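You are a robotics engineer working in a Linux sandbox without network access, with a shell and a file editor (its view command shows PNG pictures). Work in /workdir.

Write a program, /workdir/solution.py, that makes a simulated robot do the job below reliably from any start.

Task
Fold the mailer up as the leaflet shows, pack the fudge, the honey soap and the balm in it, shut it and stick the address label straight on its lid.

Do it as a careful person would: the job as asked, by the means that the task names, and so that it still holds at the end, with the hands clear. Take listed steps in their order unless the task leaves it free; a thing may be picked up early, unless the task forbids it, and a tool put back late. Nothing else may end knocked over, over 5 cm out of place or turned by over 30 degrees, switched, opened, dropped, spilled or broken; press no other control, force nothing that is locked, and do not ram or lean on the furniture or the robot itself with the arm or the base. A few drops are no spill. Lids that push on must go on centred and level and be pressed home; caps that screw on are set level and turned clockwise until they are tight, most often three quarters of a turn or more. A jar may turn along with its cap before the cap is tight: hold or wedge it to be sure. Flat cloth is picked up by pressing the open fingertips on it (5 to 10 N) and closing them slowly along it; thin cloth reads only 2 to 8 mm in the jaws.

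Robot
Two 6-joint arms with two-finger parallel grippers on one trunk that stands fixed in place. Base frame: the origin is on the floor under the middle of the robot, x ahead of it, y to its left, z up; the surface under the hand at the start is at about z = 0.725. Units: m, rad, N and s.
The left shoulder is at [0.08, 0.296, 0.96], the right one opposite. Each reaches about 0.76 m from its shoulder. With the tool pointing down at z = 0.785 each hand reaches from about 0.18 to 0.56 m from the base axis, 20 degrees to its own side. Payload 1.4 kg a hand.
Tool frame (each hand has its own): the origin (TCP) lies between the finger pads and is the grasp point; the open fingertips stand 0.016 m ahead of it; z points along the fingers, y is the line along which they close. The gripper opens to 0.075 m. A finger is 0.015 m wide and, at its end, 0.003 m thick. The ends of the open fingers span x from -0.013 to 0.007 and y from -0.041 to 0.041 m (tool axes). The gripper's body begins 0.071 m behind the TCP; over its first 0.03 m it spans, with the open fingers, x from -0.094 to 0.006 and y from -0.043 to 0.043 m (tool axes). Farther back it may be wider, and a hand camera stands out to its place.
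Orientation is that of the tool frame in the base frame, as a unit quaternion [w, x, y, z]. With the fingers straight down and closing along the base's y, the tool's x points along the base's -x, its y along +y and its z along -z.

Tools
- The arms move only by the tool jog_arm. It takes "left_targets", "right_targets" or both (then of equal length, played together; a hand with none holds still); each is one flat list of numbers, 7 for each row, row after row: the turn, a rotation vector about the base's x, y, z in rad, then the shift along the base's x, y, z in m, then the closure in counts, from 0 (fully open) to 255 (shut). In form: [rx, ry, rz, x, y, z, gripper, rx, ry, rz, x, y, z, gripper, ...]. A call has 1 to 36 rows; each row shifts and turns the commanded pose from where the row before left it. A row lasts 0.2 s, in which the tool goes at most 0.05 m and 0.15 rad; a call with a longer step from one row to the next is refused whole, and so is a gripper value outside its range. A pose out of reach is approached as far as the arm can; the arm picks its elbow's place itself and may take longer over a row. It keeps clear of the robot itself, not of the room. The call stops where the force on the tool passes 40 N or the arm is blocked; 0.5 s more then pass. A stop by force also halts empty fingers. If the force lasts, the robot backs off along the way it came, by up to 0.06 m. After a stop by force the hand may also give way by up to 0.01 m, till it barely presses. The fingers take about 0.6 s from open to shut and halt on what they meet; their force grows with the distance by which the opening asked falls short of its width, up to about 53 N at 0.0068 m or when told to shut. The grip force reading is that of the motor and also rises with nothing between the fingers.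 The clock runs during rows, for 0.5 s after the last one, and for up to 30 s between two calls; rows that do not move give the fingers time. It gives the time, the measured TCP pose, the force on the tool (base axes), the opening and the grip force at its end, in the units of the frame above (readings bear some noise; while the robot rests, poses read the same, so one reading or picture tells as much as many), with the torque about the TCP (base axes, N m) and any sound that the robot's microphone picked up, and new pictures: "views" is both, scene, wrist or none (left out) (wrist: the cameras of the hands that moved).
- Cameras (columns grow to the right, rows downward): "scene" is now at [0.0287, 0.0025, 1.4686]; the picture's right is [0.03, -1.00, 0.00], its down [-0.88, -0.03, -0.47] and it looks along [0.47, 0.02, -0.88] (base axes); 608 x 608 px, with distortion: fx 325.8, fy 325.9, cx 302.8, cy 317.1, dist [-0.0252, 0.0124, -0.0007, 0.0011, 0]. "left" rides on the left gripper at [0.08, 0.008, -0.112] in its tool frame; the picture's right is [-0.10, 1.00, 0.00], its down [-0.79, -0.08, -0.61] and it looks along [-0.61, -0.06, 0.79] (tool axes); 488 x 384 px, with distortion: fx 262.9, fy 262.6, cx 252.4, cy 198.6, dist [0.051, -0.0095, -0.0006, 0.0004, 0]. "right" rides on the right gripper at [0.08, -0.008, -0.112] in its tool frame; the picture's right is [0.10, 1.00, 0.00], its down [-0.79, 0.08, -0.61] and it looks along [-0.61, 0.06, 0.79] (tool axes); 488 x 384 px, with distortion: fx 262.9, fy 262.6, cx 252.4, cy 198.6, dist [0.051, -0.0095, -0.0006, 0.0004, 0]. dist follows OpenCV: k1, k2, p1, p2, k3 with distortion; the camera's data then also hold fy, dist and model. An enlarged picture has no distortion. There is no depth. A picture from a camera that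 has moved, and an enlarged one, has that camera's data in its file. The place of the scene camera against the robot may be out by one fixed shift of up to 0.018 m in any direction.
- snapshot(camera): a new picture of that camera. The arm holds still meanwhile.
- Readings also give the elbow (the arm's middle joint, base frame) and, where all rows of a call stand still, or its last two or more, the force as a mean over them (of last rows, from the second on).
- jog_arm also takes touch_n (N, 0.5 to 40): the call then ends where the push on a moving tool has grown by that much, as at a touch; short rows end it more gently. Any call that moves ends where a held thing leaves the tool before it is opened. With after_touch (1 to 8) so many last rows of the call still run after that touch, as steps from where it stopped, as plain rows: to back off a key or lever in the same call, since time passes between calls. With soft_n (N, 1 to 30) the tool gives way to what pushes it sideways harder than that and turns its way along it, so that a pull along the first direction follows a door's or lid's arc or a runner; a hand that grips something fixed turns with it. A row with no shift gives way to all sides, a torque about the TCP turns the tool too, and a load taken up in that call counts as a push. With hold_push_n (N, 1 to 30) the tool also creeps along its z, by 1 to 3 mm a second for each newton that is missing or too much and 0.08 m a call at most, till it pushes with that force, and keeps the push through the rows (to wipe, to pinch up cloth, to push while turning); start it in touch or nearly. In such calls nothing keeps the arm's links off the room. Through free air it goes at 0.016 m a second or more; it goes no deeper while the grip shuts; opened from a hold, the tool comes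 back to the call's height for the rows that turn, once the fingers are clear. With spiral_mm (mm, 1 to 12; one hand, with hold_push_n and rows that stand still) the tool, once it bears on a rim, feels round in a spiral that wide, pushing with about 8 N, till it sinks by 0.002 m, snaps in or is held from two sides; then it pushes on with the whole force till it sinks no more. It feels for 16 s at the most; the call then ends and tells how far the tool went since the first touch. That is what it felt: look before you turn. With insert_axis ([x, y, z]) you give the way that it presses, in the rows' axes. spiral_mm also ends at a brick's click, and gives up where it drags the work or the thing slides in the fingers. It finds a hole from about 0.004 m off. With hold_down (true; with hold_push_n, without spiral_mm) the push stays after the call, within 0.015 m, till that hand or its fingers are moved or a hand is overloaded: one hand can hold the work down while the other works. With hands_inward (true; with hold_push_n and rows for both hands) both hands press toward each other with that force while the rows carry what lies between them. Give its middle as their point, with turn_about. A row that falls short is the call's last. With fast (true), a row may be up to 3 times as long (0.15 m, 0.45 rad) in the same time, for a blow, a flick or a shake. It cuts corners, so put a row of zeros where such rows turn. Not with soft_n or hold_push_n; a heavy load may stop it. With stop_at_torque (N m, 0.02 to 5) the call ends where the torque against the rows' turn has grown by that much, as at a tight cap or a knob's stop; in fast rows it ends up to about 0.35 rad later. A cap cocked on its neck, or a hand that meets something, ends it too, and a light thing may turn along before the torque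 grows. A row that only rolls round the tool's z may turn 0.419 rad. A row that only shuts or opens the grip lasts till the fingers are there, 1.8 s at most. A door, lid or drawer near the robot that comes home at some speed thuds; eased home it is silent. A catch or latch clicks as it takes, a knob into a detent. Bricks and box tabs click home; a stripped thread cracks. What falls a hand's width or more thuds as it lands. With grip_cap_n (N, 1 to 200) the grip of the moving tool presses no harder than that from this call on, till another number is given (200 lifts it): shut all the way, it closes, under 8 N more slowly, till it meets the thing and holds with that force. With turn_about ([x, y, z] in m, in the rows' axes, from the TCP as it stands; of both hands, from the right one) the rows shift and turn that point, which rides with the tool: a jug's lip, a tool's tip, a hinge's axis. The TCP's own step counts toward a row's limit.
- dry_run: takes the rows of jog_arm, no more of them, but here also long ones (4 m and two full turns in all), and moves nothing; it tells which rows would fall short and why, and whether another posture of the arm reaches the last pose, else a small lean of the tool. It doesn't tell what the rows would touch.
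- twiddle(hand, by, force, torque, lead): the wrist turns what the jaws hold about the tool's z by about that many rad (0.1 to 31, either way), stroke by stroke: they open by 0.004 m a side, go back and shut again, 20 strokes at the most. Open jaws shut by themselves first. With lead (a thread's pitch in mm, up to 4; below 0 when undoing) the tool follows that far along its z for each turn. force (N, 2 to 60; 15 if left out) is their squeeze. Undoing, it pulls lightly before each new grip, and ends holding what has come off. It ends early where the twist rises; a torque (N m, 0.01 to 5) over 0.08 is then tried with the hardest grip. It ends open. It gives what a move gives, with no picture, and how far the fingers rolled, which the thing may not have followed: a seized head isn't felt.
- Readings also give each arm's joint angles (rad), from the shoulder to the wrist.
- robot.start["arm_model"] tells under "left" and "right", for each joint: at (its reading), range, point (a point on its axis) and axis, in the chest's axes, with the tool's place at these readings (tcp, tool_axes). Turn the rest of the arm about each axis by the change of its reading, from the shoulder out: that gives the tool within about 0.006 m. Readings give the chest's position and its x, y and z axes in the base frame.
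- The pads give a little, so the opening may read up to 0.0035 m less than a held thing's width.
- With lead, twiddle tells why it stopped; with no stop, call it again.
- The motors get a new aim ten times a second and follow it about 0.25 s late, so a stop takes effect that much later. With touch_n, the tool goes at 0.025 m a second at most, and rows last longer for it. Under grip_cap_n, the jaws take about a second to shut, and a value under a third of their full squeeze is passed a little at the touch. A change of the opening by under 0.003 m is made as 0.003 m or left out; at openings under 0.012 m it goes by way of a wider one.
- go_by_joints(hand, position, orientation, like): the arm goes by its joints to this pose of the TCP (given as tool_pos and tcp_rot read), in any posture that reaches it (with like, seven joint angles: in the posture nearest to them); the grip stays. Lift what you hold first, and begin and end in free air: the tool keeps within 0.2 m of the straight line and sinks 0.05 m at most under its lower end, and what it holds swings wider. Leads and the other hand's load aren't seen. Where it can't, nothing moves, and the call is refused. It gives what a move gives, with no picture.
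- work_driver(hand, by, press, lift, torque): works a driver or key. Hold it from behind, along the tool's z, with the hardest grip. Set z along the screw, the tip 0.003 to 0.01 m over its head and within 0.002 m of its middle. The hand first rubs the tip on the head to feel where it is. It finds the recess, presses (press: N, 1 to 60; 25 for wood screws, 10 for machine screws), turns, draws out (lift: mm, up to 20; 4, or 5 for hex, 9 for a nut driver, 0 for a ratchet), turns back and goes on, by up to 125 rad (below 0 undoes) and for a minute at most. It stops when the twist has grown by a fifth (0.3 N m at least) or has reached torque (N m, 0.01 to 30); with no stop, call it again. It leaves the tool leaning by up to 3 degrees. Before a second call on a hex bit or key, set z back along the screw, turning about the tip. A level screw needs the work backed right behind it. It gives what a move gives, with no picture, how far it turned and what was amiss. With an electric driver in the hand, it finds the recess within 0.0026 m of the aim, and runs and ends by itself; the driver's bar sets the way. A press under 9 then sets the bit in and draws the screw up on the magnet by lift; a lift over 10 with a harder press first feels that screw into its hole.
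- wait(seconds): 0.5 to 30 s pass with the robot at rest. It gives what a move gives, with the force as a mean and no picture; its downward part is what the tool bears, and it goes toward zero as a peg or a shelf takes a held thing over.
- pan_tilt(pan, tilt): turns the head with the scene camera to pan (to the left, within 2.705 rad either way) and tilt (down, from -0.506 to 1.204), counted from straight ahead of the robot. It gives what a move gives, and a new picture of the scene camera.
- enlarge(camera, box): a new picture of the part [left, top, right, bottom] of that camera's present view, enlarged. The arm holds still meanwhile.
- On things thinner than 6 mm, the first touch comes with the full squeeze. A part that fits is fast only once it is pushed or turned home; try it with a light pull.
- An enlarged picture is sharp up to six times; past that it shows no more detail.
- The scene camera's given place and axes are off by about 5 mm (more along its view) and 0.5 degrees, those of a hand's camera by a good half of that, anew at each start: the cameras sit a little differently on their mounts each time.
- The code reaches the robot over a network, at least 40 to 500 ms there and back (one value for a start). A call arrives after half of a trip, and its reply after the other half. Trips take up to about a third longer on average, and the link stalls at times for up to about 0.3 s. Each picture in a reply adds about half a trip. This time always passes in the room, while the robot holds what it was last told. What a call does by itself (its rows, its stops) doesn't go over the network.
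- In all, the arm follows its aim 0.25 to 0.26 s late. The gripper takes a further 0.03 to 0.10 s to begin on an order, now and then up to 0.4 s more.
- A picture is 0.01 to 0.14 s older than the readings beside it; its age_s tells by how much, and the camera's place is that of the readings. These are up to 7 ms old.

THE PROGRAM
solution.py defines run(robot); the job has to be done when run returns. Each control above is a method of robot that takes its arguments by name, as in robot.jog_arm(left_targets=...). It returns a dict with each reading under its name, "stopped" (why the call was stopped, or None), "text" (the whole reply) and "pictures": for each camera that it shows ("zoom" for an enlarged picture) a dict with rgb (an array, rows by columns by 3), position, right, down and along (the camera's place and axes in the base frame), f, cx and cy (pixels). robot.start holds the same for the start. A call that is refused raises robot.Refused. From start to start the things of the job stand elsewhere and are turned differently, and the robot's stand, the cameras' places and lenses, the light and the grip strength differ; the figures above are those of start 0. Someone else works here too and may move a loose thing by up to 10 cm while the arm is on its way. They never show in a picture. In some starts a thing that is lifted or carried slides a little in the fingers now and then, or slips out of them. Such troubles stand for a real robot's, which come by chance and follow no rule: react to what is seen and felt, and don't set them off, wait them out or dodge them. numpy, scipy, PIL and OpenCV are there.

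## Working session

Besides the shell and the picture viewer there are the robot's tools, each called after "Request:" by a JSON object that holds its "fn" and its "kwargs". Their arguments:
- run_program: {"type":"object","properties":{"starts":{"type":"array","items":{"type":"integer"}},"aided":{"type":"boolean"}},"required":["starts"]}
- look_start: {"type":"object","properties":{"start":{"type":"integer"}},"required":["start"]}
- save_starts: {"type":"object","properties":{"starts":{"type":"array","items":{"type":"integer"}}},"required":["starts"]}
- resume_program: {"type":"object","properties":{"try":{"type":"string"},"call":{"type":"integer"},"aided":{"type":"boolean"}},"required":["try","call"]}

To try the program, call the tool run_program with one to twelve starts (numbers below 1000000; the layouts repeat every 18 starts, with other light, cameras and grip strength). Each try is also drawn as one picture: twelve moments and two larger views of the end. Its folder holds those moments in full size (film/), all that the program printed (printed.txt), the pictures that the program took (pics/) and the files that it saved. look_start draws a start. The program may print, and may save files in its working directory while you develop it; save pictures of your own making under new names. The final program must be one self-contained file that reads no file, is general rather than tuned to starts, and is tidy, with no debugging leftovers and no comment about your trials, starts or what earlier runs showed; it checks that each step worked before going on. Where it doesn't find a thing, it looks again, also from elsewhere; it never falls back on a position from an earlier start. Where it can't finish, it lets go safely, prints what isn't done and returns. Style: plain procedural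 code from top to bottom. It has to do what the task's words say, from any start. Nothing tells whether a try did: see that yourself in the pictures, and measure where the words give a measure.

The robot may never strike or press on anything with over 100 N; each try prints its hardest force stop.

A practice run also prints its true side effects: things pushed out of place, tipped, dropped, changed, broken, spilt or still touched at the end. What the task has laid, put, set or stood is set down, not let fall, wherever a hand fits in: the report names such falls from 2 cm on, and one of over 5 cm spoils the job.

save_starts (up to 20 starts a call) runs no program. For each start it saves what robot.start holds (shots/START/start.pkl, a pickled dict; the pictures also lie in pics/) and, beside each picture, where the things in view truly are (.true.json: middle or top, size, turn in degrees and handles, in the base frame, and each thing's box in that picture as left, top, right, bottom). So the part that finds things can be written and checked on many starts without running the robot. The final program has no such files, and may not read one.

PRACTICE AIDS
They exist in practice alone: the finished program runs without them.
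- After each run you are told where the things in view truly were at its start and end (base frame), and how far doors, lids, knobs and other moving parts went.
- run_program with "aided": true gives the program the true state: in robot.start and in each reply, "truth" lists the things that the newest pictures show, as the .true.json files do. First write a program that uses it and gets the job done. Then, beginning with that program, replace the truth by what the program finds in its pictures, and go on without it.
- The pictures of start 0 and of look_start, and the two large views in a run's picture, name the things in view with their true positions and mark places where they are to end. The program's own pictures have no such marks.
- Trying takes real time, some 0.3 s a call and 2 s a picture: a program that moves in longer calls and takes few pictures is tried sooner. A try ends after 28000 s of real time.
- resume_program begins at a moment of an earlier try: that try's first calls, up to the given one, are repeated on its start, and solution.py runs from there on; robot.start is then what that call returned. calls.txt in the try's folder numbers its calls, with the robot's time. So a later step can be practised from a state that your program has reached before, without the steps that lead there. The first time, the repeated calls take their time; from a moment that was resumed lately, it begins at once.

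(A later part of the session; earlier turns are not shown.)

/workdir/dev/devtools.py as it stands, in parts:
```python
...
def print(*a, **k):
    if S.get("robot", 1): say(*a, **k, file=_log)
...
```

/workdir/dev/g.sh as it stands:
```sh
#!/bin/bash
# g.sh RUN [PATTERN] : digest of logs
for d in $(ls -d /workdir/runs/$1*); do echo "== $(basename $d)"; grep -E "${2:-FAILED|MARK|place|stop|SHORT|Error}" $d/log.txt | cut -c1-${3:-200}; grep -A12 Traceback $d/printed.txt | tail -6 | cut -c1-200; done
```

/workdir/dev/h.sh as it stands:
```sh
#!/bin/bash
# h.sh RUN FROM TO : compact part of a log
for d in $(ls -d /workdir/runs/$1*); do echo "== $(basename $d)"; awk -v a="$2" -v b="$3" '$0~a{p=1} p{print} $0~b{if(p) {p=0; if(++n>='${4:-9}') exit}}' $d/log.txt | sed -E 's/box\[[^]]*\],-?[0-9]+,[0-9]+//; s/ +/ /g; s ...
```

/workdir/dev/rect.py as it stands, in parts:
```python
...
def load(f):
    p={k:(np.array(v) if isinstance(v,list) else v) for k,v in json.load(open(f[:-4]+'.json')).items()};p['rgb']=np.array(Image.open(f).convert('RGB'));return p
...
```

Request:
{"fn": "run_program", "kwargs": {"starts": [3,5,6,8,9,10], "aided": true}}

```text
start 3: the program ran to its end; ended at 189 s after 98 calls; force stops 0; side effects: hp fudge is still touched; picture: runs/106_start3/film.png
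truly, at the start (base frame, m): mailer middle [0.273, -0.121, 0.726], turned -97.0 degrees; fudge middle [0.429, 0.136, 0.734], turned -81.0 degrees; mailer inside top [0.277, -0.121, 0.728], turned -97.0 degrees; honey soap middle [0.207, 0.241, 0.734], turned 128.0 degrees; balm middle [0.36, 0.41, 0.734], turned 176.0 degrees; address label middle [0.34, -0.417, 0.8], turned -118.0 degrees; mailer back wall middle [0.36, -0.131, 0.726], turned to -0.0 degrees (shut 90.0, open 0.0); mailer lid middle [0.446, -0.141, 0.726], turned to -0.0 degrees (shut 90.0, open 0.0); mailer right back ear middle [0.345, -0.245, 0.726], turned to 0.0 degrees (shut 90.0, open 0.0); mailer left back ear middle [0.372, -0.017, 0.726], turned to 0.0 degrees (shut 90.0, open 0.0); mailer right lid wing middle [0.434, -0.246, 0.726], turned to 0.0 degrees (shut 90.0, open 0.0); mailer left lid wing middle [0.459, -0.037, 0.726], turned to 0.0 degrees (shut 90.0, open 0.0); mailer right outer wall middle [0.258, -0.245, 0.726], turned to -0.0 degrees (shut 90.0, open 0.0); mailer tuck flap middle [0.528, -0.151, 0.726], turned to -0.0 degrees (shut 90.0, open 0.0); mailer left outer wall middle [0.287, 0.003, 0.726], turned to -0.0 degrees (shut 90.0, open 0.0); mailer left inner wall middle [0.296, 0.072, 0.726], turned to 0.0 degrees (shut 90.0, open 0.0)
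truly, at the end (base frame, m): mailer middle [0.273, -0.121, 0.726], turned -97.0 degrees; fudge middle [0.433, 0.136, 0.775], turned -82.0 degrees; mailer inside top [0.277, -0.121, 0.728], turned -97.0 degrees; honey soap middle [0.474, 0.384, 0.734], turned -91.0 degrees; balm middle [0.36, 0.41, 0.734], turned 176.0 degrees; address label middle [0.34, -0.417, 0.8], turned -118.0 degrees; mailer left inner wall middle [0.296, 0.072, 0.726], turned to 0.0 degrees (shut 90.0, open 0.0); mailer left back ear middle [0.372, -0.017, 0.726], turned to 0.0 degrees (shut 90.0, open 0.0); mailer left wall top middle [0.292, 0.038, 0.726], turned to 0.0 degrees (shut 90.0, open 0.0); mailer left lid wing middle [0.459, -0.037, 0.726], turned to 0.0 degrees (shut 90.0, open 0.0); mailer left outer wall middle [0.287, 0.003, 0.726], turned to -0.0 degrees (shut 90.0, open 0.0); label feeder middle [0.376, -0.436, 0.762], turned -118.0 degrees; mailer left front ear middle [0.2, 0.004, 0.726], turned to -0.0 degrees (shut 90.0, open 0.0); mailer back wall middle [0.36, -0.131, 0.726], turned to -0.0 degrees (shut 90.0, open 0.0); mailer lid middle [0.446, -0.141, 0.726], turned to -0.0 degrees (shut 90.0, open 0.0); leaflet middle [0.7, -0.029, 0.858], turned -94.0 degrees
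truly, parts that move: mailer back wall turns from 90 (shut) to 0 (open) degrees: -0 at the start, -0 to -0 on the way, -0 at the end; mailer lid turns from 90 (shut) to 0 (open) degrees: -0 at the start, -0 to -0 on the way, -0 at the end; mailer right back ear turns from 90 (shut) to 0 (open) degrees: 0 at the start, 0 to 0 on the way, 0 at the end; mailer left back ear turns from 90 (shut) to 0 (open) degrees: 0 at the start, 0 to 0 on the way, 0 at the end; mailer right lid wing turns from 90 (shut) to 0 (open) degrees: 0 at the start, 0 to 0 on the way, 0 at the end; mailer left lid wing turns from 90 (shut) to 0 (open) degrees: 0 at the start, 0 to 0 on the way, 0 at the end; mailer right outer wall turns from 90 (shut) to 0 (open) degrees: -0 at the start, -0 to -0 on the way, -0 at the end; mailer tuck flap turns from 90 (shut) to 0 (open) degrees: -0 at the start, -0 to -0 on the way, -0 at the end
FAILED ready there is no free place for the fudge
FAILED ready there is no free place for the fudge

start 5: the program ran to its end; ended at 169 s after 105 calls; force stops 0; side effects: hp balm is still touched; picture: runs/106_start5/film.png
truly, at the start (base frame, m): mailer middle [0.306, -0.028, 0.726], turned -120.0 degrees; fudge middle [0.445, 0.267, 0.734], turned 16.0 degrees; mailer inside top [0.309, -0.03, 0.728], turned -120.0 degrees; honey soap middle [0.288, 0.272, 0.734], turned 141.0 degrees; balm middle [0.5, 0.152, 0.734], turned 79.0 degrees; address label middle [0.359, -0.339, 0.8], turned -110.0 degrees; mailer back wall middle [0.382, -0.072, 0.726], turned to -0.0 degrees (shut 90.0, open 0.0); mailer right back ear middle [0.323, -0.171, 0.726], turned to 0.0 degrees (shut 90.0, open 0.0); mailer right outer wall middle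 [0.243, -0.137, 0.726], turned to -0.0 degrees (shut 90.0, open 0.0); mailer front wall middle [0.23, 0.016, 0.726], turned to 0.0 degrees (shut 90.0, open 0.0); mailer lid middle [0.457, -0.116, 0.726], turned to -0.0 degrees (shut 90.0, open 0.0); mailer right wall top middle [0.226, -0.167, 0.726], turned to 0.0 degrees (shut 90.0, open 0.0); mailer left back ear middle [0.438, 0.028, 0.726], turned to 0.0 degrees (shut 90.0, open 0.0); mailer right front ear middle [0.173, -0.084, 0.726], turned to -0.0 degrees (shut 90.0, open 0.0); mailer right lid wing middle [0.404, -0.207, 0.726], turned to 0.0 degrees (shut 90.0, open 0.0); mailer left outer wall middle [0.368, 0.08, 0.726], turned to -0.0 degrees (shut 90.0, open 0.0)
truly, at the end (base frame, m): mailer middle [0.306, -0.028, 0.726], turned -120.0 degrees; fudge middle [0.457, 0.355, 0.734], turned 0.0 degrees; mailer inside top [0.309, -0.03, 0.728], turned -120.0 degrees; honey soap middle [0.277, 0.325, 0.734], turned -90.0 degrees; balm middle [0.498, 0.149, 0.774], turned 80.0 degrees; address label middle [0.359, -0.339, 0.8], turned -110.0 degrees; mailer left inner wall middle [0.403, 0.14, 0.726], turned to 0.0 degrees (shut 90.0, open 0.0); mailer left wall top middle [0.386, 0.11, 0.726], turned to 0.0 degrees (shut 90.0, open 0.0); mailer left back ear middle [0.438, 0.028, 0.726], turned to 0.0 degrees (shut 90.0, open 0.0); mailer left outer wall middle [0.368, 0.08, 0.726], turned to -0.0 degrees (shut 90.0, open 0.0); mailer left lid wing middle [0.51, -0.025, 0.726], turned to 0.0 degrees (shut 90.0, open 0.0); mailer left front ear middle [0.288, 0.115, 0.726], turned to -0.0 degrees (shut 90.0, open 0.0); mailer back wall middle [0.382, -0.072, 0.726], turned to -0.0 degrees (shut 90.0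, open 0.0); mailer lid middle [0.457, -0.116, 0.726], turned to -0.0 degrees (shut 90.0, open 0.0); label feeder middle [0.397, -0.353, 0.762], turned -110.0 degrees; mailer front wall middle [0.23, 0.016, 0.726], turned to 0.0 degrees (shut 90.0, open 0.0)
truly, parts that move: mailer back wall turns from 90 (shut) to 0 (open) degrees: -0 at the start, -0 to -0 on the way, -0 at the end; mailer right back ear turns from 90 (shut) to 0 (open) degrees: 0 at the start, 0 to 0 on the way, 0 at the end; mailer right outer wall turns from 90 (shut) to 0 (open) degrees: -0 at the start, -0 to -0 on the way, -0 at the end; mailer front wall turns from 90 (shut) to 0 (open) degrees: 0 at the start, 0 to 0 on the way, 0 at the end; mailer lid turns from 90 (shut) to 0 (open) degrees: -0 at the start, -0 to -0 on the way, -0 at the end; mailer right wall top turns from 90 (shut) to 0 (open) degrees: 0 at the start, 0 to 0 on the way, 0 at the end; mailer left back ear turns from 90 (shut) to 0 (open) degrees: 0 at the start, 0 to 0 on the way, 0 at the end; mailer right front ear turns from 90 (shut) to 0 (open) degrees: -0 at the start, -0 to -0 on the way, -0 at the end
FAILED ready there is no free place for the balm
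FAILED ready there is no free place for the balm

start 6: the program ran to its end; ended at 802 s after 462 calls; force stops 1, the hardest at 40 N; side effects: gift right front ear is still touched; gift right back ear is still touched; gift left side is still touched; gift left inner is still touched; gift left roll is still touched; picture: runs/106_start6/film.png
truly, at the start (base frame, m): mailer middle [0.248, 0.053, 0.726], turned -102.0 degrees; fudge middle [0.497, 0.289, 0.734], turned -84.0 degrees; mailer inside top [0.252, 0.052, 0.728], turned -102.0 degrees; honey soap middle [0.257, 0.349, 0.734], turned 101.0 degrees; balm middle [0.32, 0.455, 0.734], turned 98.0 degrees; address label middle [0.489, -0.233, 0.8], turned -116.0 degrees; mailer right outer wall middle [0.221, -0.069, 0.726], turned to -0.0 degrees (shut 90.0, open 0.0); mailer right back ear middle [0.307, -0.078, 0.726], turned to 0.0 degrees (shut 90.0, open 0.0); mailer back wall middle [0.334, 0.034, 0.726], turned to -0.0 degrees (shut 90.0, open 0.0); mailer right wall top middle [0.213, -0.103, 0.726], turned to 0.0 degrees (shut 90.0, open 0.0); mailer front wall middle [0.162, 0.072, 0.726], turned to 0.0 degrees (shut 90.0, open 0.0); mailer left inner wall middle [0.289, 0.243, 0.726], turned to 0.0 degrees (shut 90.0, open 0.0); mailer right inner wall middle [0.206, -0.136, 0.726], turned to 0.0 degrees (shut 90.0, open 0.0); mailer right lid wing middle [0.396, -0.087, 0.726], turned to 0.0 degrees (shut 90.0, open 0.0); mailer lid middle [0.418, 0.015, 0.726], turned to -0.0 degrees (shut 90.0, open 0.0); mailer left wall top middle [0.282, 0.209, 0.726], turned to 0.0 degrees (shut 90.0, open 0.0)
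truly, at the end (base frame, m): mailer middle [0.412, 0.068, 0.727], turned -84.0 degrees; fudge middle [0.437, 0.421, 0.734], turned 7.0 degrees; mailer inside top [0.416, 0.068, 0.728], turned -84.0 degrees; honey soap middle [0.257, 0.349, 0.734], turned 101.0 degrees; address label middle [0.489, -0.233, 0.8], turned -116.0 degrees; mailer left back ear middle [0.433, 0.161, 0.756], turned to 90.0 degrees (shut 90.0, open 0.0); mailer left inner wall middle [0.402, 0.154, 0.761], turned to 110.7 degrees (shut 90.0, open 0.0); mailer left outer wall middle [0.402, 0.161, 0.758], turned to 90.4 degrees (shut 90.0, open 0.0); mailer left wall top middle [0.402, 0.157, 0.791], turned to 69.3 degrees (shut 90.0, open 0.0); mailer right back ear middle [0.452, -0.016, 0.756], turned to 94.7 degrees (shut 90.0, open 0.0); mailer right front ear middle [0.387, -0.026, 0.76], turned to 88.7 degrees (shut 90.0, open 0.0); mailer left front ear middle [0.367, 0.153, 0.76], turned to 90.0 degrees (shut 90.0, open 0.0); mailer right outer wall middle [0.426, -0.056, 0.732], turned to 8.9 degrees (shut 90.0, open 0.0); mailer right lid wing middle [0.498, -0.028, 0.842], turned to 0.2 degrees (shut 90.0, open 0.0); mailer right wall top middle [0.43, -0.09, 0.737], turned to 0.3 degrees (shut 90.0, open 0.0); mailer left lid wing middle [0.464, 0.177, 0.846], turned to 29.5 degrees (shut 90.0, open 0.0)
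truly, parts that move: mailer right outer wall turns from 90 (shut) to 0 (open) degrees: -0 at the start, -0 to 23.4 on the way, 8.9 at the end; mailer right back ear turns from 90 (shut) to 0 (open) degrees: 0 at the start, -12.3 to 147.5 on the way, 94.7 at the end; mailer back wall turns from 90 (shut) to 0 (open) degrees: -0 at the start, -0.1 to 146.9 on the way, 83.3 at the end; mailer right wall top turns from 90 (shut) to 0 (open) degrees: 0 at the start, -0.3 to 0.5 on the way, 0.3 at the end; mailer front wall turns from 90 (shut) to 0 (open) degrees: 0 at the start, 0 to 136.7 on the way, 82.8 at the end; mailer left inner wall turns from 90 (shut) to 0 (open) degrees: 0 at the start, 0 to 114 on the way, 110.7 at the end; mailer right inner wall turns from 90 (shut) to 0 (open) degrees: 0 at the start, 0 to 0.3 on the way, 0.1 at the end; mailer right lid wing turns from 90 (shut) to 0 (open) degrees: 0 at the start, 0 to 0.3 on the way, 0.2 at the end
FAILED lside the left hand does not hold the fudge (it is 37.8 mm open)
FAILED lside stopped in row 2 (left hand): the force on the tool passed its limit at 40 N (the readings are from

start 8: the program ran to its end; ended at 798 s after 461 calls; force stops 2, the hardest at 46 N; side effects: gift front is still touched; gift left inner is still touched; picture: runs/106_start8/film.png
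truly, at the start (base frame, m): mailer middle [0.393, 0.075, 0.726], turned -116.0 degrees; fudge middle [0.512, 0.471, 0.734], turned -160.0 degrees; mailer inside top [0.396, 0.074, 0.728], turned -116.0 degrees; honey soap middle [0.35, 0.381, 0.734], turned -101.0 degrees; balm middle [0.55, 0.348, 0.734], turned 62.0 degrees; address label middle [0.494, -0.265, 0.8], turned -121.0 degrees; mailer right wall top middle [0.323, -0.069, 0.726], turned to 0.0 degrees (shut 90.0, open 0.0); mailer right front ear middle [0.265, 0.009, 0.726], turned to -0.0 degrees (shut 90.0, open 0.0); mailer right outer wall middle [0.338, -0.037, 0.726], turned to -0.0 degrees (shut 90.0, open 0.0); mailer right inner wall middle [0.308, -0.1, 0.726], turned to 0.0 degrees (shut 90.0, open 0.0); mailer right back ear middle [0.421, -0.066, 0.726], turned to 0.0 degrees (shut 90.0, open 0.0); mailer front wall middle [0.314, 0.113, 0.726], turned to 0.0 degrees (shut 90.0, open 0.0); mailer left front ear middle [0.365, 0.216, 0.726], turned to -0.0 degrees (shut 90.0, open 0.0); mailer back wall middle [0.472, 0.037, 0.726], turned to -0.0 degrees (shut 90.0, open 0.0); mailer left wall top middle [0.462, 0.219, 0.726], turned to 0.0 degrees (shut 90.0, open 0.0); mailer left inner wall middle [0.477, 0.25, 0.726], turned to 0.0 degrees (shut 90.0, open 0.0)
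truly, at the end (base frame, m): mailer middle [0.417, 0.068, 0.727], turned -83.0 degrees; fudge middle [0.512, 0.471, 0.734], turned -160.0 degrees; mailer inside top [0.42, 0.069, 0.728], turned -83.0 degrees; honey soap middle [0.334, 0.436, 0.734], turned -151.0 degrees; balm middle [0.46, 0.555, 0.734], turned 92.0 degrees; address label middle [0.494, -0.265, 0.8], turned -121.0 degrees; mailer left inner wall middle [0.409, 0.13, 0.787], turned to 42.0 degrees (shut 90.0, open 0.0); mailer front wall middle [0.36, 0.062, 0.758], turned to 88.9 degrees (shut 90.0, open 0.0); mailer right front ear middle [0.396, -0.028, 0.757], turned to 83.3 degrees (shut 90.0, open 0.0); mailer left wall top middle [0.405, 0.163, 0.791], turned to 63.0 degrees (shut 90.0, open 0.0); mailer left front ear middle [0.374, 0.154, 0.757], turned to 89.1 degrees (shut 90.0, open 0.0); mailer left outer wall middle [0.405, 0.163, 0.758], turned to 85.7 degrees (shut 90.0, open 0.0); mailer left back ear middle [0.441, 0.162, 0.76], turned to 91.0 degrees (shut 90.0, open 0.0); mailer right outer wall middle [0.432, -0.055, 0.731], turned to 7.7 degrees (shut 90.0, open 0.0); mailer right back ear middle [0.465, -0.022, 0.76], turned to 76.0 degrees (shut 90.0, open 0.0); mailer left lid wing middle [0.487, 0.18, 0.842], turned to 30.0 degrees (shut 90.0, open 0.0)
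truly, parts that move: mailer right wall top turns from 90 (shut) to 0 (open) degrees: 0 at the start, 0 to 1.2 on the way, 1 at the end; mailer right front ear turns from 90 (shut) to 0 (open) degrees: -0 at the start, -37.4 to 148.7 on the way, 83.3 at the end; mailer right outer wall turns from 90 (shut) to 0 (open) degrees: -0 at the start, -0 to 25 on the way, 7.7 at the end; mailer right inner wall turns from 90 (shut) to 0 (open) degrees: 0 at the start, 0 to 1 on the way, 1 at the end; mailer right back ear turns from 90 (shut) to 0 (open) degrees: 0 at the start, -11.6 to 144.8 on the way, 76 at the end; mailer front wall turns from 90 (shut) to 0 (open) degrees: 0 at the start, 0 to 149.3 on the way, 88.9 at the end; mailer left front ear turns from 90 (shut) to 0 (open) degrees: -0 at the start, -37.4 to 151.1 on the way, 89.1 at the end; mailer back wall turns from 90 (shut) to 0 (open) degrees: -0 at the start, -0.1 to 146.2 on the way, 75.8 at the end
FAILED lside stopped in row 7 (left hand): the force on the tool passed its limit at 42 N (the readings are from 
FAILED lside stopped in row 3 (left hand): the force on the tool passed its limit at 46 N (the readings are from

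start 9: the program ran to its end; ended at 1152 s after 617 calls; force stops 2, the hardest at 49 N; side effects: gift front is still touched; gift left inner is still touched; picture: runs/106_start9/film.png
truly, at the start (base frame, m): mailer middle [0.238, 0.126, 0.726], turned -107.0 degrees; fudge middle [0.485, 0.291, 0.734], turned -143.0 degrees; mailer inside top [0.242, 0.125, 0.728], turned -107.0 degrees; honey soap middle [0.392, 0.468, 0.734], turned -57.0 degrees; balm middle [0.295, 0.441, 0.734], turned 144.0 degrees; address label middle [0.39, -0.19, 0.8], turned -124.0 degrees; mailer right back ear middle [0.288, -0.009, 0.726], turned to 0.0 degrees (shut 90.0, open 0.0); mailer right outer wall middle [0.202, 0.007, 0.726], turned to -0.0 degrees (shut 90.0, open 0.0); mailer right wall top middle [0.192, -0.027, 0.726], turned to 0.0 degrees (shut 90.0, open 0.0); mailer right lid wing middle [0.375, -0.025, 0.726], turned to 0.0 degrees (shut 90.0, open 0.0); mailer right inner wall middle [0.182, -0.06, 0.726], turned to 0.0 degrees (shut 90.0, open 0.0); mailer back wall middle [0.322, 0.101, 0.726], turned to -0.0 degrees (shut 90.0, open 0.0); mailer left inner wall middle [0.294, 0.312, 0.726], turned to 0.0 degrees (shut 90.0, open 0.0); mailer lid middle [0.405, 0.076, 0.726], turned to -0.0 degrees (shut 90.0, open 0.0); mailer left wall top middle [0.284, 0.279, 0.726], turned to 0.0 degrees (shut 90.0, open 0.0); mailer front wall middle [0.154, 0.152, 0.726], turned to 0.0 degrees (shut 90.0, open 0.0)
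truly, at the end (base frame, m): mailer middle [0.431, 0.107, 0.727], turned -73.0 degrees; fudge middle [0.55, 0.499, 0.734], turned -178.0 degrees; mailer inside top [0.435, 0.109, 0.728], turned -73.0 degrees; honey soap middle [0.392, 0.468, 0.734], turned -57.0 degrees; balm middle [0.295, 0.441, 0.734], turned 144.0 degrees; address label middle [0.39, -0.19, 0.8], turned -124.0 degrees; mailer left inner wall middle [0.41, 0.18, 0.788], turned to 56.6 degrees (shut 90.0, open 0.0); mailer front wall middle [0.377, 0.091, 0.758], turned to 88.8 degrees (shut 90.0, open 0.0); mailer right front ear middle [0.427, 0.008, 0.757], turned to 80.7 degrees (shut 90.0, open 0.0); mailer left wall top middle [0.4, 0.212, 0.79], turned to 57.5 degrees (shut 90.0, open 0.0); mailer left front ear middle [0.375, 0.185, 0.757], turned to 88.0 degrees (shut 90.0, open 0.0); mailer left outer wall middle [0.402, 0.205, 0.757], turned to 73.5 degrees (shut 90.0, open 0.0); mailer left back ear middle [0.461, 0.189, 0.76], turned to 144.6 degrees (shut 90.0, open 0.0); mailer right outer wall middle [0.467, -0.012, 0.732], turned to 10.8 degrees (shut 90.0, open 0.0); mailer right back ear middle [0.498, 0.031, 0.763], turned to 83.4 degrees (shut 90.0, open 0.0); mailer left lid wing middle [0.49, 0.23, 0.841], turned to 34.8 degrees (shut 90.0, open 0.0)
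truly, parts that move: mailer right back ear turns from 90 (shut) to 0 (open) degrees: 0 at the start, -12.5 to 147.6 on the way, 83.4 at the end; mailer right outer wall turns from 90 (shut) to 0 (open) degrees: -0 at the start, -0 to 26 on the way, 10.8 at the end; mailer right wall top turns from 90 (shut) to 0 (open) degrees: 0 at the start, -0.6 to 1.8 on the way, 0.1 at the end; mailer right lid wing turns from 90 (shut) to 0 (open) degrees: 0 at the start, 0 to 0.3 on the way, 0.2 at the end; mailer right inner wall turns from 90 (shut) to 0 (open) degrees: 0 at the start, -0.1 to 1 on the way, 0.2 at the end; mailer back wall turns from 90 (shut) to 0 (open) degrees: -0 at the start, -0.1 to 147.1 on the way, 64.6 at the end; mailer left inner wall turns from 90 (shut) to 0 (open) degrees: 0 at the start, 0 to 118.6 on the way, 56.6 at the end; mailer lid turns from 90 (shut) to 0 (open) degrees: -0 at the start, -43.7 to 7.4 on the way, -10.4 at the end
FAILED back stopped in row 7 (left hand): the arm was blocked (forearm on something outside); the commanded pose
FAILED lside stopped in row 1 (left hand): the force on the tool passed its limit at 40 N (the readings are from 
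FAILED lside stopped in row 3 (left hand): the force on the tool passed its limit at 49 N (the readings are from

start 10: the program ran to its end; ended at 1136 s after 547 calls; force stops 3, the hardest at 51 N; side effects: gift front is still touched; gift left inner is still touched; picture: runs/106_start10/film.png
truly, at the start (base frame, m): mailer middle [0.356, 0.037, 0.726], turned -87.0 degrees; fudge middle [0.516, 0.345, 0.734], turned 92.0 degrees; mailer inside top [0.36, 0.037, 0.728], turned -87.0 degrees; honey soap middle [0.426, 0.271, 0.734], turned 115.0 degrees; balm middle [0.246, 0.252, 0.734], turned 143.0 degrees; address label middle [0.521, -0.294, 0.8], turned -111.0 degrees; mailer right front ear middle [0.276, -0.082, 0.726], turned to -0.0 degrees (shut 90.0, open 0.0); mailer front wall middle [0.269, 0.033, 0.726], turned to 0.0 degrees (shut 90.0, open 0.0); mailer right outer wall middle [0.363, -0.088, 0.726], turned to -0.0 degrees (shut 90.0, open 0.0); mailer right wall top middle [0.365, -0.122, 0.726], turned to 0.0 degrees (shut 90.0, open 0.0); mailer right inner wall middle [0.366, -0.157, 0.726], turned to 0.0 degrees (shut 90.0, open 0.0); mailer left inner wall middle [0.346, 0.231, 0.726], turned to 0.0 degrees (shut 90.0, open 0.0); mailer left wall top middle [0.348, 0.197, 0.726], turned to 0.0 degrees (shut 90.0, open 0.0); mailer left outer wall middle [0.35, 0.162, 0.726], turned to -0.0 degrees (shut 90.0, open 0.0); mailer left front ear middle [0.264, 0.148, 0.726], turned to -0.0 degrees (shut 90.0, open 0.0); mailer right back ear middle [0.449, -0.073, 0.726], turned to 0.0 degrees (shut 90.0, open 0.0)
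truly, at the end (base frame, m): mailer middle [0.397, -0.014, 0.726], turned -96.0 degrees; fudge middle [0.497, 0.394, 0.734], turned 0.0 degrees; honey soap middle [0.38, 0.364, 0.734], turned -90.0 degrees; balm middle [0.289, 0.421, 0.734], turned -97.0 degrees; address label middle [0.521, -0.294, 0.8], turned -111.0 degrees; mailer left inner wall middle [0.403, 0.049, 0.79], turned to 37.9 degrees (shut 90.0, open 0.0); mailer front wall middle [0.34, -0.009, 0.758], turned to 89.3 degrees (shut 90.0, open 0.0); mailer right front ear middle [0.356, -0.103, 0.757], turned to 84.8 degrees (shut 90.0, open 0.0); mailer left wall top middle [0.406, 0.082, 0.791], turned to 63.2 degrees (shut 90.0, open 0.0); mailer left front ear middle [0.374, 0.079, 0.757], turned to 89.0 degrees (shut 90.0, open 0.0); mailer left outer wall middle [0.406, 0.082, 0.758], turned to 84.1 degrees (shut 90.0, open 0.0); mailer left back ear middle [0.445, 0.067, 0.762], turned to 100.9 degrees (shut 90.0, open 0.0); mailer right outer wall middle [0.384, -0.138, 0.732], turned to 10.9 degrees (shut 90.0, open 0.0); mailer right back ear middle [0.428, -0.111, 0.762], turned to 81.1 degrees (shut 90.0, open 0.0); mailer right wall top middle [0.381, -0.172, 0.739], turned to 0.8 degrees (shut 90.0, open 0.0); mailer back wall middle [0.461, -0.02, 0.757], turned to 75.2 degrees (shut 90.0, open 0.0)
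truly, parts that move: mailer right front ear turns from 90 (shut) to 0 (open) degrees: -0 at the start, -21 to 148.5 on the way, 84.8 at the end; mailer front wall turns from 90 (shut) to 0 (open) degrees: 0 at the start, 0 to 144 on the way, 89.3 at the end; mailer right outer wall turns from 90 (shut) to 0 (open) degrees: -0 at the start, -0.1 to 25.1 on the way, 10.9 at the end; mailer right wall top turns from 90 (shut) to 0 (open) degrees: 0 at the start, -0.3 to 1.9 on the way, 0.8 at the end; mailer right inner wall turns from 90 (shut) to 0 (open) degrees: 0 at the start, 0 to 1.1 on the way, 1 at the end; mailer left inner wall turns from 90 (shut) to 0 (open) degrees: 0 at the start, -0.1 to 113.8 on the way, 37.9 at the end; mailer left wall top turns from 90 (shut) to 0 (open) degrees: 0 at the start, -0.3 to 106.9 on the way, 63.2 at the end; mailer left outer wall turns from 90 (shut) to 0 (open) degrees: -0 at the start, -0.1 to 91.3 on the way, 84.1 at the end
FAILED front stopped in row 1 (left hand): the force on the tool passed its limit at 40 N (the readings are from 
FAILED lside stopped in row 3 (left hand): the force on the tool passed its limit at 43 N (the readings are from 
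FAILED lside stopped in row 3 (left hand): the force on the tool passed its limit at 51 N (the readings are from
```

```bash
cd /workdir; dev/g.sh 106 "FAILED|place|stop|SHORT|Error|aside|MARK label" 210
```

```text
== 106_start10
  place [418.9  28.8  -4. ] 29.5 staying 315.2 84 [(4, ['travel', 'go', 'move', 'mime'], 6, 1), (4, ['travel', 'go', 'move', 'mime'], 6, 1), (4, ['travel', 'go', 'move', 'mime'], 6, 1)]
  place [334.9 -20.2   3. ] 8.8 staying 201.6 76 [(4, ['travel', 'go', 'move', 'mime'], 6, 1), (4, ['travel', 'go', 'move', 'mime'], 6, 1)]
   aside fudge (510, 390) 0
   aside soap (390, 360) 90
   aside balm (300, 420) 60
  place [334.9 -20.2   3. ] 8.8 staying 4.1 76 [(4, ['travel', 'go', 'move', 'mime'], 6, 1), (4, ['travel', 'go', 'move', 'mime'], 6, 1)]
  place [418.9  28.8  -4. ] 29.5 staying 2269.5 84 [(4, ['travel', 'go', 'move', 'mime'], 6, 1), (4, ['travel', 'go', 'move', 'mime'], 6, 1), (4, ['travel', 'go', 'move', 'mime'], 6, 1)]
  place [402.9 -67.2  -8. ] 7.5 staying 9.2 84 [(4, ['travel', 'go', 'move', 'mime'], 6, 1), (0, ['raise_front_wall', 'lead', 'move', 'mime'], 15, 13)]
   [SHORT] 254 right row 2 (row 2: the arm would meet the other arm; short by 0.009 m and 0.035 rad)
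   [SHORT] 255 right row 1 (row 1: the arm would meet the other arm; short by 0.009 m and 0.035 rad)
   [SHORT] 256 right row 1 (row 1: the arm would meet the other arm; short by 0.012 m and 0.052 rad)
   [SHORT] 257 right row 1 (row 1: the arm would meet the other arm; short by 0.012 m and 0.052 rad)
   [SHORT] 258 right row 1 (row 1: the arm would meet the other arm; short by 0.013 m and 0.052 rad)
   [SHORT] 259 right row 1 (row 1: the arm would meet the other arm; short by 0.013 m and 0.052 rad)
   [stop] 262 stopped in row 1 (left hand): the force on the tool passed its limit at 40 N (the readings are from after the stop); the commanded pose is now the mea
FAILED front stopped in row 1 (left hand): the force on the tool passed its limit at 40 N (the readings are from after the stop); the commanded pose is now the measured one
  place [394.9 -67.2  -4. ] 7.5 staying 42.4 89 [(4, ['travel', 'go', 'move', 'mime'], 6, 1), (0, ['raise_front_wall', 'lead', 'move', 'mime'], 15, 14), (0, ['raise_front_wall', 'lead', 'move', 'mime'], 15, 14)
   [SHORT] 325 right row 7 (row 7: the arm would meet the other arm; short by 0.006 m and 0.0 rad)
  place [378.9  16.8   0. ] 4.3 staying 92.6 80 [(4, ['travel', 'go', 'move', 'mime'], 6, 1)]
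  place [398.9   4.8   0. ] 7.9 staying 29.7 72 [(4, ['travel', 'go', 'move', 'mime'], 6, 1), (4, ['travel', 'go', 'move', 'mime'], 6, 1)]
   [SHORT] 482 left  row 1 (row 1: the arm can't take that pose from this posture; short by 0.0 m and 0.07 rad)
   [stop] 483 stopped in row 3 (left hand): the force on the tool passed its limit at 43 N (the readings are from after the stop); the commanded pose is now the mea
FAILED lside stopped in row 3 (left hand): the force on the tool passed its limit at 43 N (the readings are from after the stop); the commanded pose is now the measured one
  place [398.9   4.8   0. ] 7.9 staying 3.8 72 [(4, ['travel', 'go', 'move', 'mime'], 6, 1), (4, ['travel', 'go', 'move', 'mime'], 6, 1)]
   [stop] 545 stopped in row 3 (left hand): the force on the tool passed its limit at 51 N (the readings are from after the stop); the commanded pose is now the mea
FAILED lside stopped in row 3 (left hand): the force on the tool passed its limit at 51 N (the readings are from after the stop); the commanded pose is now the measured one
== 106_start3
   [SHORT] 44 right row 11 (row 11: the arm would meet the robot's body; short by 0.004 m and 0.122 rad)
  place [388.   45.4   0. ] 2.7 staying inf 80 [(1, ['roll_side', 'go', 'move', 'mime'], 6, 4), (0, ['roll_side', 'go', 'move', 'mime'], 6, 5)]
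  place [312.   -3.6   3. ] 1.2 staying 41.3 84 []
   aside soap (480, 390) 90
FAILED ready there is no free place for the fudge
  place [388.   45.4   0. ] 2.7 staying inf 80 [(1, ['roll_side', 'go', 'move', 'mime'], 6, 4), (0, ['roll_side', 'go', 'move', 'mime'], 6, 5)]
  place [312.   -3.6   3. ] 1.2 staying 37.9 84 []
FAILED ready there is no free place for the fudge
== 106_start5
  place [400.9  27.6   0. ] 0.6 staying inf 99 []
  place [324.9  -9.4   3. ] 0.5 staying inf 80 []
   aside soap (300, 330) 90
   aside fudge (480, 360) 0
FAILED ready there is no free place for the balm
  place [400.9  27.6   0. ] 0.6 staying inf 99 []
  place [324.9  -9.4   3. ] 0.5 staying inf 80 []
FAILED ready there is no free place for the balm
== 106_start6
  place [378.3  57.2   0. ] 88.8 staying inf 72 [(27, ['fold_ear', 'go', 'move', 'mime'], 15, -5), (18, ['roll_side', 'go', 'move', 'mime'], 6, -4), (15, ['roll_side', 'go', 'move', 'mime'], 6, -4)]
  place [310.3 -15.8   3. ] 4.6 staying inf 80 [(2, ['travel', 'go', 'move', 'mime'], 6, 2), (2, ['travel', 'go', 'move', 'mime'], 6, 2)]
   aside fudge (480, 390) 0
  place [387.3  57.1   0. ] 78.0 staying 10067.5 76 [(28, ['fold_ear', 'go', 'move', 'mime'], 15, -6), (7, ['right_side_steps', 'raise_side', 'move', 'mime'], 15, 5), (6, ['raise_side', 'go', 'move', 'mime'], 1
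  place [379.3  -2.9  -4. ] 12.1 staying 38.3 80 [(5, ['raise_front_wall', 'lead', 'move', 'mime'], 15, 7), (3, ['raise_front_wall', 'lead', 'move', 'mime'], 15, 8), (2, ['travel', 'go', 'move', 'mime'], 6, 3)]
  place [379.3  93.1   0. ] 4.4 staying 119.2 76 [(2, ['travel', 'go', 'move', 'mime'], 6, 3)]
  place [407.3  57.1  12. ] 7.0 staying inf 91 [(2, ['travel', 'go', 'move', 'mime'], 6, 3), (2, ['travel', 'go', 'move', 'mime'], 6, 3)]
FAILED lside the left hand does not hold the fudge (it is 37.8 mm open)
  place [407.3  57.1  12. ] 7.0 staying inf 91 [(2, ['travel', 'go', 'move', 'mime'], 6, 3), (2, ['travel', 'go', 'move', 'mime'], 6, 3)]
   [stop] 460 stopped in row 2 (left hand): the force on the tool passed its limit at 40 N (the readings are from after the stop); the commanded pose is now the mea
FAILED lside stopped in row 2 (left hand): the force on the tool passed its limit at 40 N (the readings are from after the stop); the commanded pose is now the measured one
== 106_start8
  place [407.5 105.7   8. ] 3.5 staying inf 101 []
  place [339.5 -15.3   3. ] 0.0 staying inf 72 []
   aside soap (330, 450) 30
   aside balm (450, 570) 30
  place [408.6 105.4   8. ] 3.5 staying 4318.3 101 []
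   [stop] 362 stopped in row 3 (left hand): the held thing left the tool; the commanded pose is now the measured one
   [stop] 390 stopped in row 5 (left hand): the held thing left the tool; the commanded pose is now the measured one
   [SHORT] 397 left  row 1 (row 1: the arm can't take that pose from this posture; short by 0.0 m and 0.052 rad)
   [stop] 398 stopped in row 7 (left hand): the force on the tool passed its limit at 42 N (the readings are from after the stop); the commanded pose is now the mea
FAILED lside stopped in row 7 (left hand): the force on the tool passed its limit at 42 N (the readings are from after the stop); the commanded pose is now the measured one
   [stop] 459 stopped in row 3 (left hand): the force on the tool passed its limit at 46 N (the readings are from after the stop); the commanded pose is now the mea
FAILED lside stopped in row 3 (left hand): the force on the tool passed its limit at 46 N (the readings are from after the stop); the commanded pose is now the measured one
== 106_start9
  place [391.7  87.9   0. ] 853.4 staying inf 80 [(61, ['fold_ear', 'go', 'move', 'mime'], 15, -15), (55, ['fold_ear', 'lead', 'move', 'mime'], 15, -14), (55, ['fold_ear', 'go', 'move', 'mime'], 15, -14)]
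  place [291.7  50.9   3. ] 10.9 staying inf 72 [(4, ['lift_lid', 'lead', 'move', 'mime'], 6, 1), (1, ['raise_back_wall', 'ease_off', 'move', 'mime'], 6, 4), (1, ['raise_back_wall', 'ease_off', 'move', 'mime'],
   aside fudge (540, 420) 0
  place [292.7  50.6   3. ] 11.5 staying 24.0 72 [(4, ['lift_lid', 'lead', 'move', 'mime'], 6, 1), (1, ['plan', 'best_place', 'rehearse', 'mind'], 60, 53), (1, ['bear_down', 'go', 'move', 'mime'], 6, 4)]
   [SHORT] 159 right row 4 (row 4: the arm would meet the robot's body; short by 0.007 m and 0.017 rad)
   [SHORT] 166 left  row 3 (row 3: joint 5 at its end (1 is at the shoulder); short by 0.01 m and 0.07 rad)
   [stop] 172 stopped in row 7 (left hand): the arm was blocked (forearm on something outside); the commanded pose is now the measured one
FAILED back stopped in row 7 (left hand): the arm was blocked (forearm on something outside); the commanded pose is now the measured one
   [SHORT] 180 right row 2 (row 2: the arm would meet the robot's body; short by 0.011 m and 0.0 rad)
  place [292.7  50.6   3. ] 67.0 staying 66.4 72 [(34, ['raise_back_wall', 'go', 'move', 'mime'], 6, -8), (28, ['raise_back_wall', 'go', 'move', 'mime'], 6, -7), (1, ['bear_down', 'go', 'move', 'mime'], 6, 4)]
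   [SHORT] 191 right row 5 (row 5: the arm would meet the robot's body; short by 0.007 m and 0.017 rad)
   [SHORT] 205 right row 1 (row 1: the arm would meet the robot's body; short by 0.004 m and 0.017 rad)
  place [384.7  87.6   0. ] 804.2 staying inf 76 [(61, ['fold_ear', 'lead', 'move', 'mime'], 15, -15), (59, ['fold_ear', 'go', 'move', 'mime'], 15, -15), (51, ['fold_ear', 'go', 'move', 'mime'], 15, -13)]
  place [416.7 147.6   0. ] 30.1 staying 248.6 76 [(26, ['best_place', 'rehearse', 'raise_front_wall', 'mind'], 60, 20)]
  place [376.7 171.6   0. ] 4.4 staying 101.1 80 []
  place [404.7 135.6  12. ] 4.7 staying inf 84 [(0, ['raise_side', 'go', 'move', 'mime'], 15, 13)]
   [stop] 500 stopped in row 2 (left hand): the held thing left the tool; the commanded pose is now the measured one
   [stop] 505 stopped in row 6 (left hand): the held thing left the tool; the commanded pose is now the measured one
   [stop] 506 stopped in row 3 (left hand): the held thing left the tool; the commanded pose is now the measured one
   [stop] 527 stopped in row 1 (left hand): the force on the tool passed its limit at 40 N (the readings are from after the stop); the commanded pose is now the mea
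FAILED lside stopped in row 1 (left hand): the force on the tool passed its limit at 40 N (the readings are from after the stop); the commanded pose is now the measured one
   [SHORT] 531 left  row 1 (row 1: the arm can't take that pose from this posture; short by 0.0 m and 0.087 rad)
  place [436.7 123.6  16. ] 5.3 staying inf 72 []
   aside fudge (570, 510) 0
   [stop] 615 stopped in row 3 (left hand): the force on the tool passed its limit at 49 N (the readings are from after the stop); the commanded pose is now the mea
FAILED lside stopped in row 3 (left hand): the force on the tool passed its limit at 49 N (the readings are from after the stop); the commanded pose is now the measured one
```

```bash
cd /workdir && for n in 8 10; do dev/h.sh 106_start$n "^   \\\\(91, 77, 86" "FAILED" 1 | sed -E 's/ (Lbe|Lfe|Lw|L|Ro|Li|Lo|Lt|Rbe|Rfe|Rt|Ri)=-?[0-9]+//g' | cut -c1-150; done
```

```text
== 106_start8
 (91, 77, 86) L [39.3 81.2 25.8] aim[35.6 80.5 22.2] F[-1.5 1.1 4.6] w22.4 T 363 B=80 F=90 TAB[90.4, 62.4, 102.7] 70.91 5.64
 look 0.0058 False
 above R [-3. -95.1 118.8] aim[-0. -92. 118.] F[-3.6 -1.7 -0.7] w70.1 T 371 B=81 TAB[89.5, 61.8, 103.9] 71.66 5.88
 ears R [-9.2 -93.5 60.7] aim[-7.5 -96. 51.5] F[-2.1 0. 13.2] w69.8 T 374 B=91 TAB[89.4, 61.8, 104.0] 71.78 5.89
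 drawn R [-2.2 -92.4 60. ] aim[-7.5 -96. 51.5] F[-3.7 -2.2 9.8] w49.6 T 375 TAB[89.4, 61.7, 104.1] 71.78 5.90
 rolled L [30.6 90.4 22.4] aim[28.3 87.5 20. ] F[-0.5 2.5 3.8] w13.4 T 376 TAB[90.4, 64.0, 114.9] 86.05 3.44
 squeezed L [31.5 91.3 23. ] aim[30.6 90.4 22.4] F[-2.8 3. 2.2] w12.2 T 378 TAB[90.4, 64.2, 115.6] 87.04 3.42
 1.5 L [31.7 91.6 22.6] aim[29.5 92.1 19.7] F[-1.5 1.2 5.4] w11.8 T 379 TAB[90.4, 64.2, 115.6] 87.04 3.42
 3.0 L [31.7 91.3 22.1] aim[27.5 92.8 16.5] F[-5.2 5.3 11.6] w12.2 T 380 TAB[90.4, 64.5, 115.3] 87.03 3.38
 4.5 L [32.6 92.2 21.5] aim[25.6 93.6 13.2] F[-7.8 3.8 19.5] w12.2 T 381 TAB[90.4, 65.6, 114.2] 86.97 3.26
 6.0 L [31.5 92. 20.8] aim[23.6 94.4 10. ] F[-6.7 3. 24.5] w12.5 T 382 TAB[90.3, 66.0, 113.8] 86.96 3.23
 7.5 L [33. 92.6 20.9] aim[21.6 95.2 6.8] F[-9.5 4.8 30.4] w12.5 T 383 TAB[90.3, 67.1, 112.8] 87.02 3.11
 freed L [33.9 91.2 20.8] aim[21.6 95.2 6.8] F[-7.7 1.1 22.3] w17.9 T 384 TAB[89.6, 70.3, 104.9] 81.66 3.10
 9.0 L [34.7 92.1 20.9] aim[19.5 96.1 3.6] F[-9. 2. 27.2] w18.2 T 385 TAB[89.6, 70.4, 104.8] 81.66 3.09
 10.5 L [34.7 91.7 19.9] aim[17.5 96.9 0.4] F[-13. 4.1 31.4] w18.6 T 386 TAB[89.6, 70.5, 104.7] 81.65 3.08
 squeezed L [35.6 86.5 18.6] aim[17.5 96.9 0.4] F[-6.8 10.1 32.7] w10.6 T 387 TAB[90.4, 65.8, 114.1] 87.07 3.24
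 freed L [39.5 85.7 21.8] aim[17.5 96.9 0.4] F[-4. 1.4 23.5] w18.2 T 388 TAB[89.6, 71.5, 102.2] 79.95 3.14
 12.0 L [39.4 86.5 21.2] aim[15.5 97.7 -2.7] F[-7.7 0.9 29.2] w18.2 T 389 TAB[89.6, 71.7, 102.0] 79.94 3.12
 [stop] 390 stopped in row 5 (left hand): the held thing left the tool; the commanded pose is now the measured one
 squeezed L [34.3 87.2 24.3] aim[31.5 91.3 23. ] F[-2.6 3.6 1.5] w10.9 T 392 TAB[90.4, 65.3, 114.5] 86.99 3.30
 1.5 L [34.7 86.2 24. ] aim[32.3 88. 20.9] F[-6.4 4.7 6.3] w10.9 T 393 TAB[90.4, 65.3, 114.6] 87.10 3.30
 3.0 L [34.2 86.6 22.9] aim[30.3 88.9 17.6] F[-4.7 4.1 10.6] w10.9 T 394 TAB[90.4, 65.2, 114.6] 86.99 3.31
 4.5 L [34.2 86.8 22.4] aim[28.3 89.7 14.3] F[-6.5 7.5 15.9] w10.9 T 395 TAB[90.4, 65.2, 114.6] 86.99 3.31
 6.0 L [34.1 86.9 21.1] aim[26.3 90.6 11. ] F[-12.5 7.7 28. ] w10.9 T 396 TAB[90.4, 65.4, 114.5] 87.09 3.29
 [SHORT] 397 left row 1 (row 1: the arm can't take that pose from this posture; short by 0.0 m and 0.052 rad)
 freed L [36.5 84.2 25.2] aim[36.5 84.2 25.2] F[-0. -0.1 0.4] w17.9 T 397 TAB[89.7, 64.0, 108.7] 79.18 4.07
 [stop] 398 stopped in row 7 (left hand): the force on the tool passed its limit at 42 N (the readings are from after the stop); the commanded pose is
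FAILED lside stopped in row 7 (left hand): the force on the tool passed its limit at 42 N (the readings are from after the stop); the commanded pose i
== 106_start10
 (91, 77, 86) L [36.6 80.3 25.4] aim[34. 82. 22.4] F[-1.5 3. 3.4] w23.0 T 460 B=83 F=89 TAB[90.3, 72.6, 92.0] 69.93 4.70
 look 0.0053 False
 above R [-1.1 -93.2 119. ] aim[-0. -92. 118.] F[-3.1 -2.4 -0.5] w70.0 T 467 B=83 TAB[90.3, 72.3, 92.5] 70.15 4.68
 ears R [-0.7 -93.9 60.6] aim[-0.4 -92.2 53.8] F[-4.4 -1.4 13.3] w69.8 T 471 B=85 TAB[90.2, 72.3, 92.5] 70.16 4.72
 drawn R [0.4 -93.1 57.5] aim[-0.4 -92.2 53.8] F[-1.1 -0.8 10. ] w49.5 T 472 TAB[90.2, 72.3, 92.7] 70.37 4.66
 rolled L [32.4 88.9 23.6] aim[28.4 90.1 18.8] F[-2.6 2.1 5. ] w13.5 T 473 TAB[90.4, 68.6, 109.4] 84.83 2.96
 squeezed L [33.9 89.5 24.7] aim[32.4 88.9 23.6] F[-0.3 1. 3.6] w11.5 T 475 TAB[90.3, 66.2, 113.7] 87.06 3.21
 1.5 L [34.4 90.8 24.2] aim[32. 90.4 21.4] F[-4.9 4.8 7.6] w11.5 T 476 TAB[90.3, 66.1, 113.8] 87.06 3.22
 3.0 L [34.1 89.9 23.8] aim[30.2 91.2 18.1] F[-6.6 4.2 12.3] w11.5 T 477 TAB[90.3, 66.1, 113.8] 87.06 3.22
 4.5 L [33.9 90.2 22.9] aim[28.3 92.1 14.9] F[-7.7 5.9 16.7] w12.0 T 478 TAB[90.3, 66.5, 113.4] 87.04 3.18
 6.0 L [33.6 89.9 22.3] aim[26.5 93. 11.6] F[-6.3 4.5 21.5] w12.0 T 479 TAB[90.3, 66.6, 113.3] 87.04 3.17
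 7.5 L [33.8 91. 21.8] aim[24.6 93.8 8.4] F[-7.6 4.4 28.4] w12.0 T 480 TAB[90.3, 67.2, 112.7] 87.01 3.10
 9.0 L [34.4 91.2 21.1] aim[22.7 94.7 5.1] F[-8.8 4.3 31.8] w12.0 T 481 TAB[90.2, 68.1, 111.9] 87.09 3.01
 [SHORT] 482 left row 1 (row 1: the arm can't take that pose from this posture; short by 0.0 m and 0.07 rad)
 freed L [37. 88.2 26.7] aim[37. 88.2 26.7] F[0.2 -0.7 1. ] w18.2 T 482 TAB[89.6, 66.5, 107.0] 79.95 3.72
 [stop] 483 stopped in row 3 (left hand): the force on the tool passed its limit at 43 N (the readings are from after the stop); the commanded pose is
FAILED lside stopped in row 3 (left hand): the force on the tool passed its limit at 43 N (the readings are from after the stop); the commanded pose i
```

```bash
cd /workdir && grep -nE "found|hover|aside|FAILED|MARK (ready|rears)" runs/106_start6/log.txt | cut -c1-130; grep -B3 -A3 "blocked" runs/106_start9/log.txt | head -9 | cut -c1-170; grep -B1 -A1 "SHORT. 25[48]" runs/106_start10/log.txt | cut -c1-170; python - <<'E'
import pickle,numpy as np
for n in (6,9,10,8):
    k,s=pickle.load(open(f'/workdir/runs/106_start{n}/state_ready.pkl','rb'))
    for sd in("left","right"): print(n,sd,np.degrees(s[sd]["error"][:9]).round(1),s[sd]["error"][9:12].round(0))
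E
```

```text
1:   found fudge [506.  291.7] 97 0.98
2:   found soap [265.5 350.3] 101 0.9
3:   found balm [327.6 457. ] 0 0.63
4:   found label [ 502.5 -229.5] -25 0.79
15:   hover fudge 0.69 [-0.5  3.   2.6] 0 pitch 20 comfort 15
16:   aside fudge (480, 390) 0
31:cpu 18.2 MARK ready call 128 t 203.1
122:cpu 4.7 MARK rears call 355 t 622.7
124:   hover fudge 0.83 [1.4 0.2 3.2] 0 pitch 20 comfort 15
125:FAILED lside the left hand does not hold the fudge (it is 37.8 mm open)
129:   found fudge [444.4 423. ] 7 0.99
167:FAILED lside stopped in row 2 (left hand): the force on the tool passed its limit at 40 N (the readings are from after the sto
   look 0.0002 False
  SEEN  [290.1  53.1] 1.4 lw=35 b=29 l=1
T 171  box[287, 37, 726],-87,0 B=30 Lw=35
   [stop] 172 stopped in row 7 (left hand): the arm was blocked (forearm on something outside); the commanded pose is now the measured one
   [note] 172 the left forearm leant on something, up to 41 N
   [note] 172 hardest press of base, trunk or arm so far: 39 N
FAILED back stopped in row 7 (left hand): the arm was blocked (forearm on something outside); the commanded pose is now the measured one
T 173  box[287, 37, 726],-87,0 B=30 Lw=35
   [note] 175 the left forearm leant on something, up to 7 N
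   55 R [-101.9  -25.    31.3] aim[-81.2 -27.9  43.3] F[-8.6  0.5 -1.3] w0.0 T 253  box[400, -59, 726],-96,0 B=69 F=39 Lbe=-10 Lo=1 L=-26 Rbe=-10 Ro=1
   [SHORT] 254 right row 2 (row 2: the arm would meet the other arm; short by 0.009 m and 0.035 rad)
   72 R [-80.  -28.8  43. ] aim[-80.  -28.8  43. ] F[-7.1  0.8  1.2] w0.0 T 254  box[406, -61, 726],-95,0 B=70 F=58 Lbe=-10 Lo=1 L=-25 Rbe=-10
--
   115 R [-74.4 -28.3  46.4] aim[-74.4 -28.3  46.4] F[-5.1 -0.4  1.5] w0.0 T 257  box[406, -61, 726],-95,0 B=70 F=64 Lbe=-10 Lo=1 L=-25 Rbe=-10
   [SHORT] 258 right row 1 (row 1: the arm would meet the other arm; short by 0.013 m and 0.052 rad)
   127 R [-70.4 -28.9  47.1] aim[-70.4 -28.9  47.1] F[-3.9 -0.3  3.4] w0.0 T 258  box[406, -61, 726],-95,0 B=70 F=68 Lbe=-10 Lo=1 L=-25 Rbe=-10
6 left [-0.2  0.3  0.5 -0.3  0.5 -0.5  0.3 -0.8  0. ] [11. -1. -2.]
6 right [ 0.8  0.2  0.3 -4.3  0.6  1.9 -0.2 -0.7  0.1] [-3. -3.  1.]
9 left [ 1.1  0.3  0.3  1.1  0.  -2.6  0.1 -1.  -0.1] [15. 19. -4.]
9 right [-1.8  0.5  0.3  1.8 -2.7  4.1 -0.8 -0.9 -0.2] [ 4. 14. -2.]
10 left [-0.2 -0.2  0.5  3.3 -1.9 -0.9  0.5 -0.2  0. ] [24. -3. -2.]
10 right [ 0.1  0.9 -0.4 -5.7 -0.4 -1.  -0.7 -1.   0. ] [-16. -10.   2.]
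8 left [-1.6  0.2  0.1  4.2  0.6  0.7  0.4 -0.4  0.1] [15. -1. -4.]
8 right [ 1.  -0.  -0.   5.5 -1.4 -0.5  0.  -0.1  0.1] [36. -2. -2.]
```

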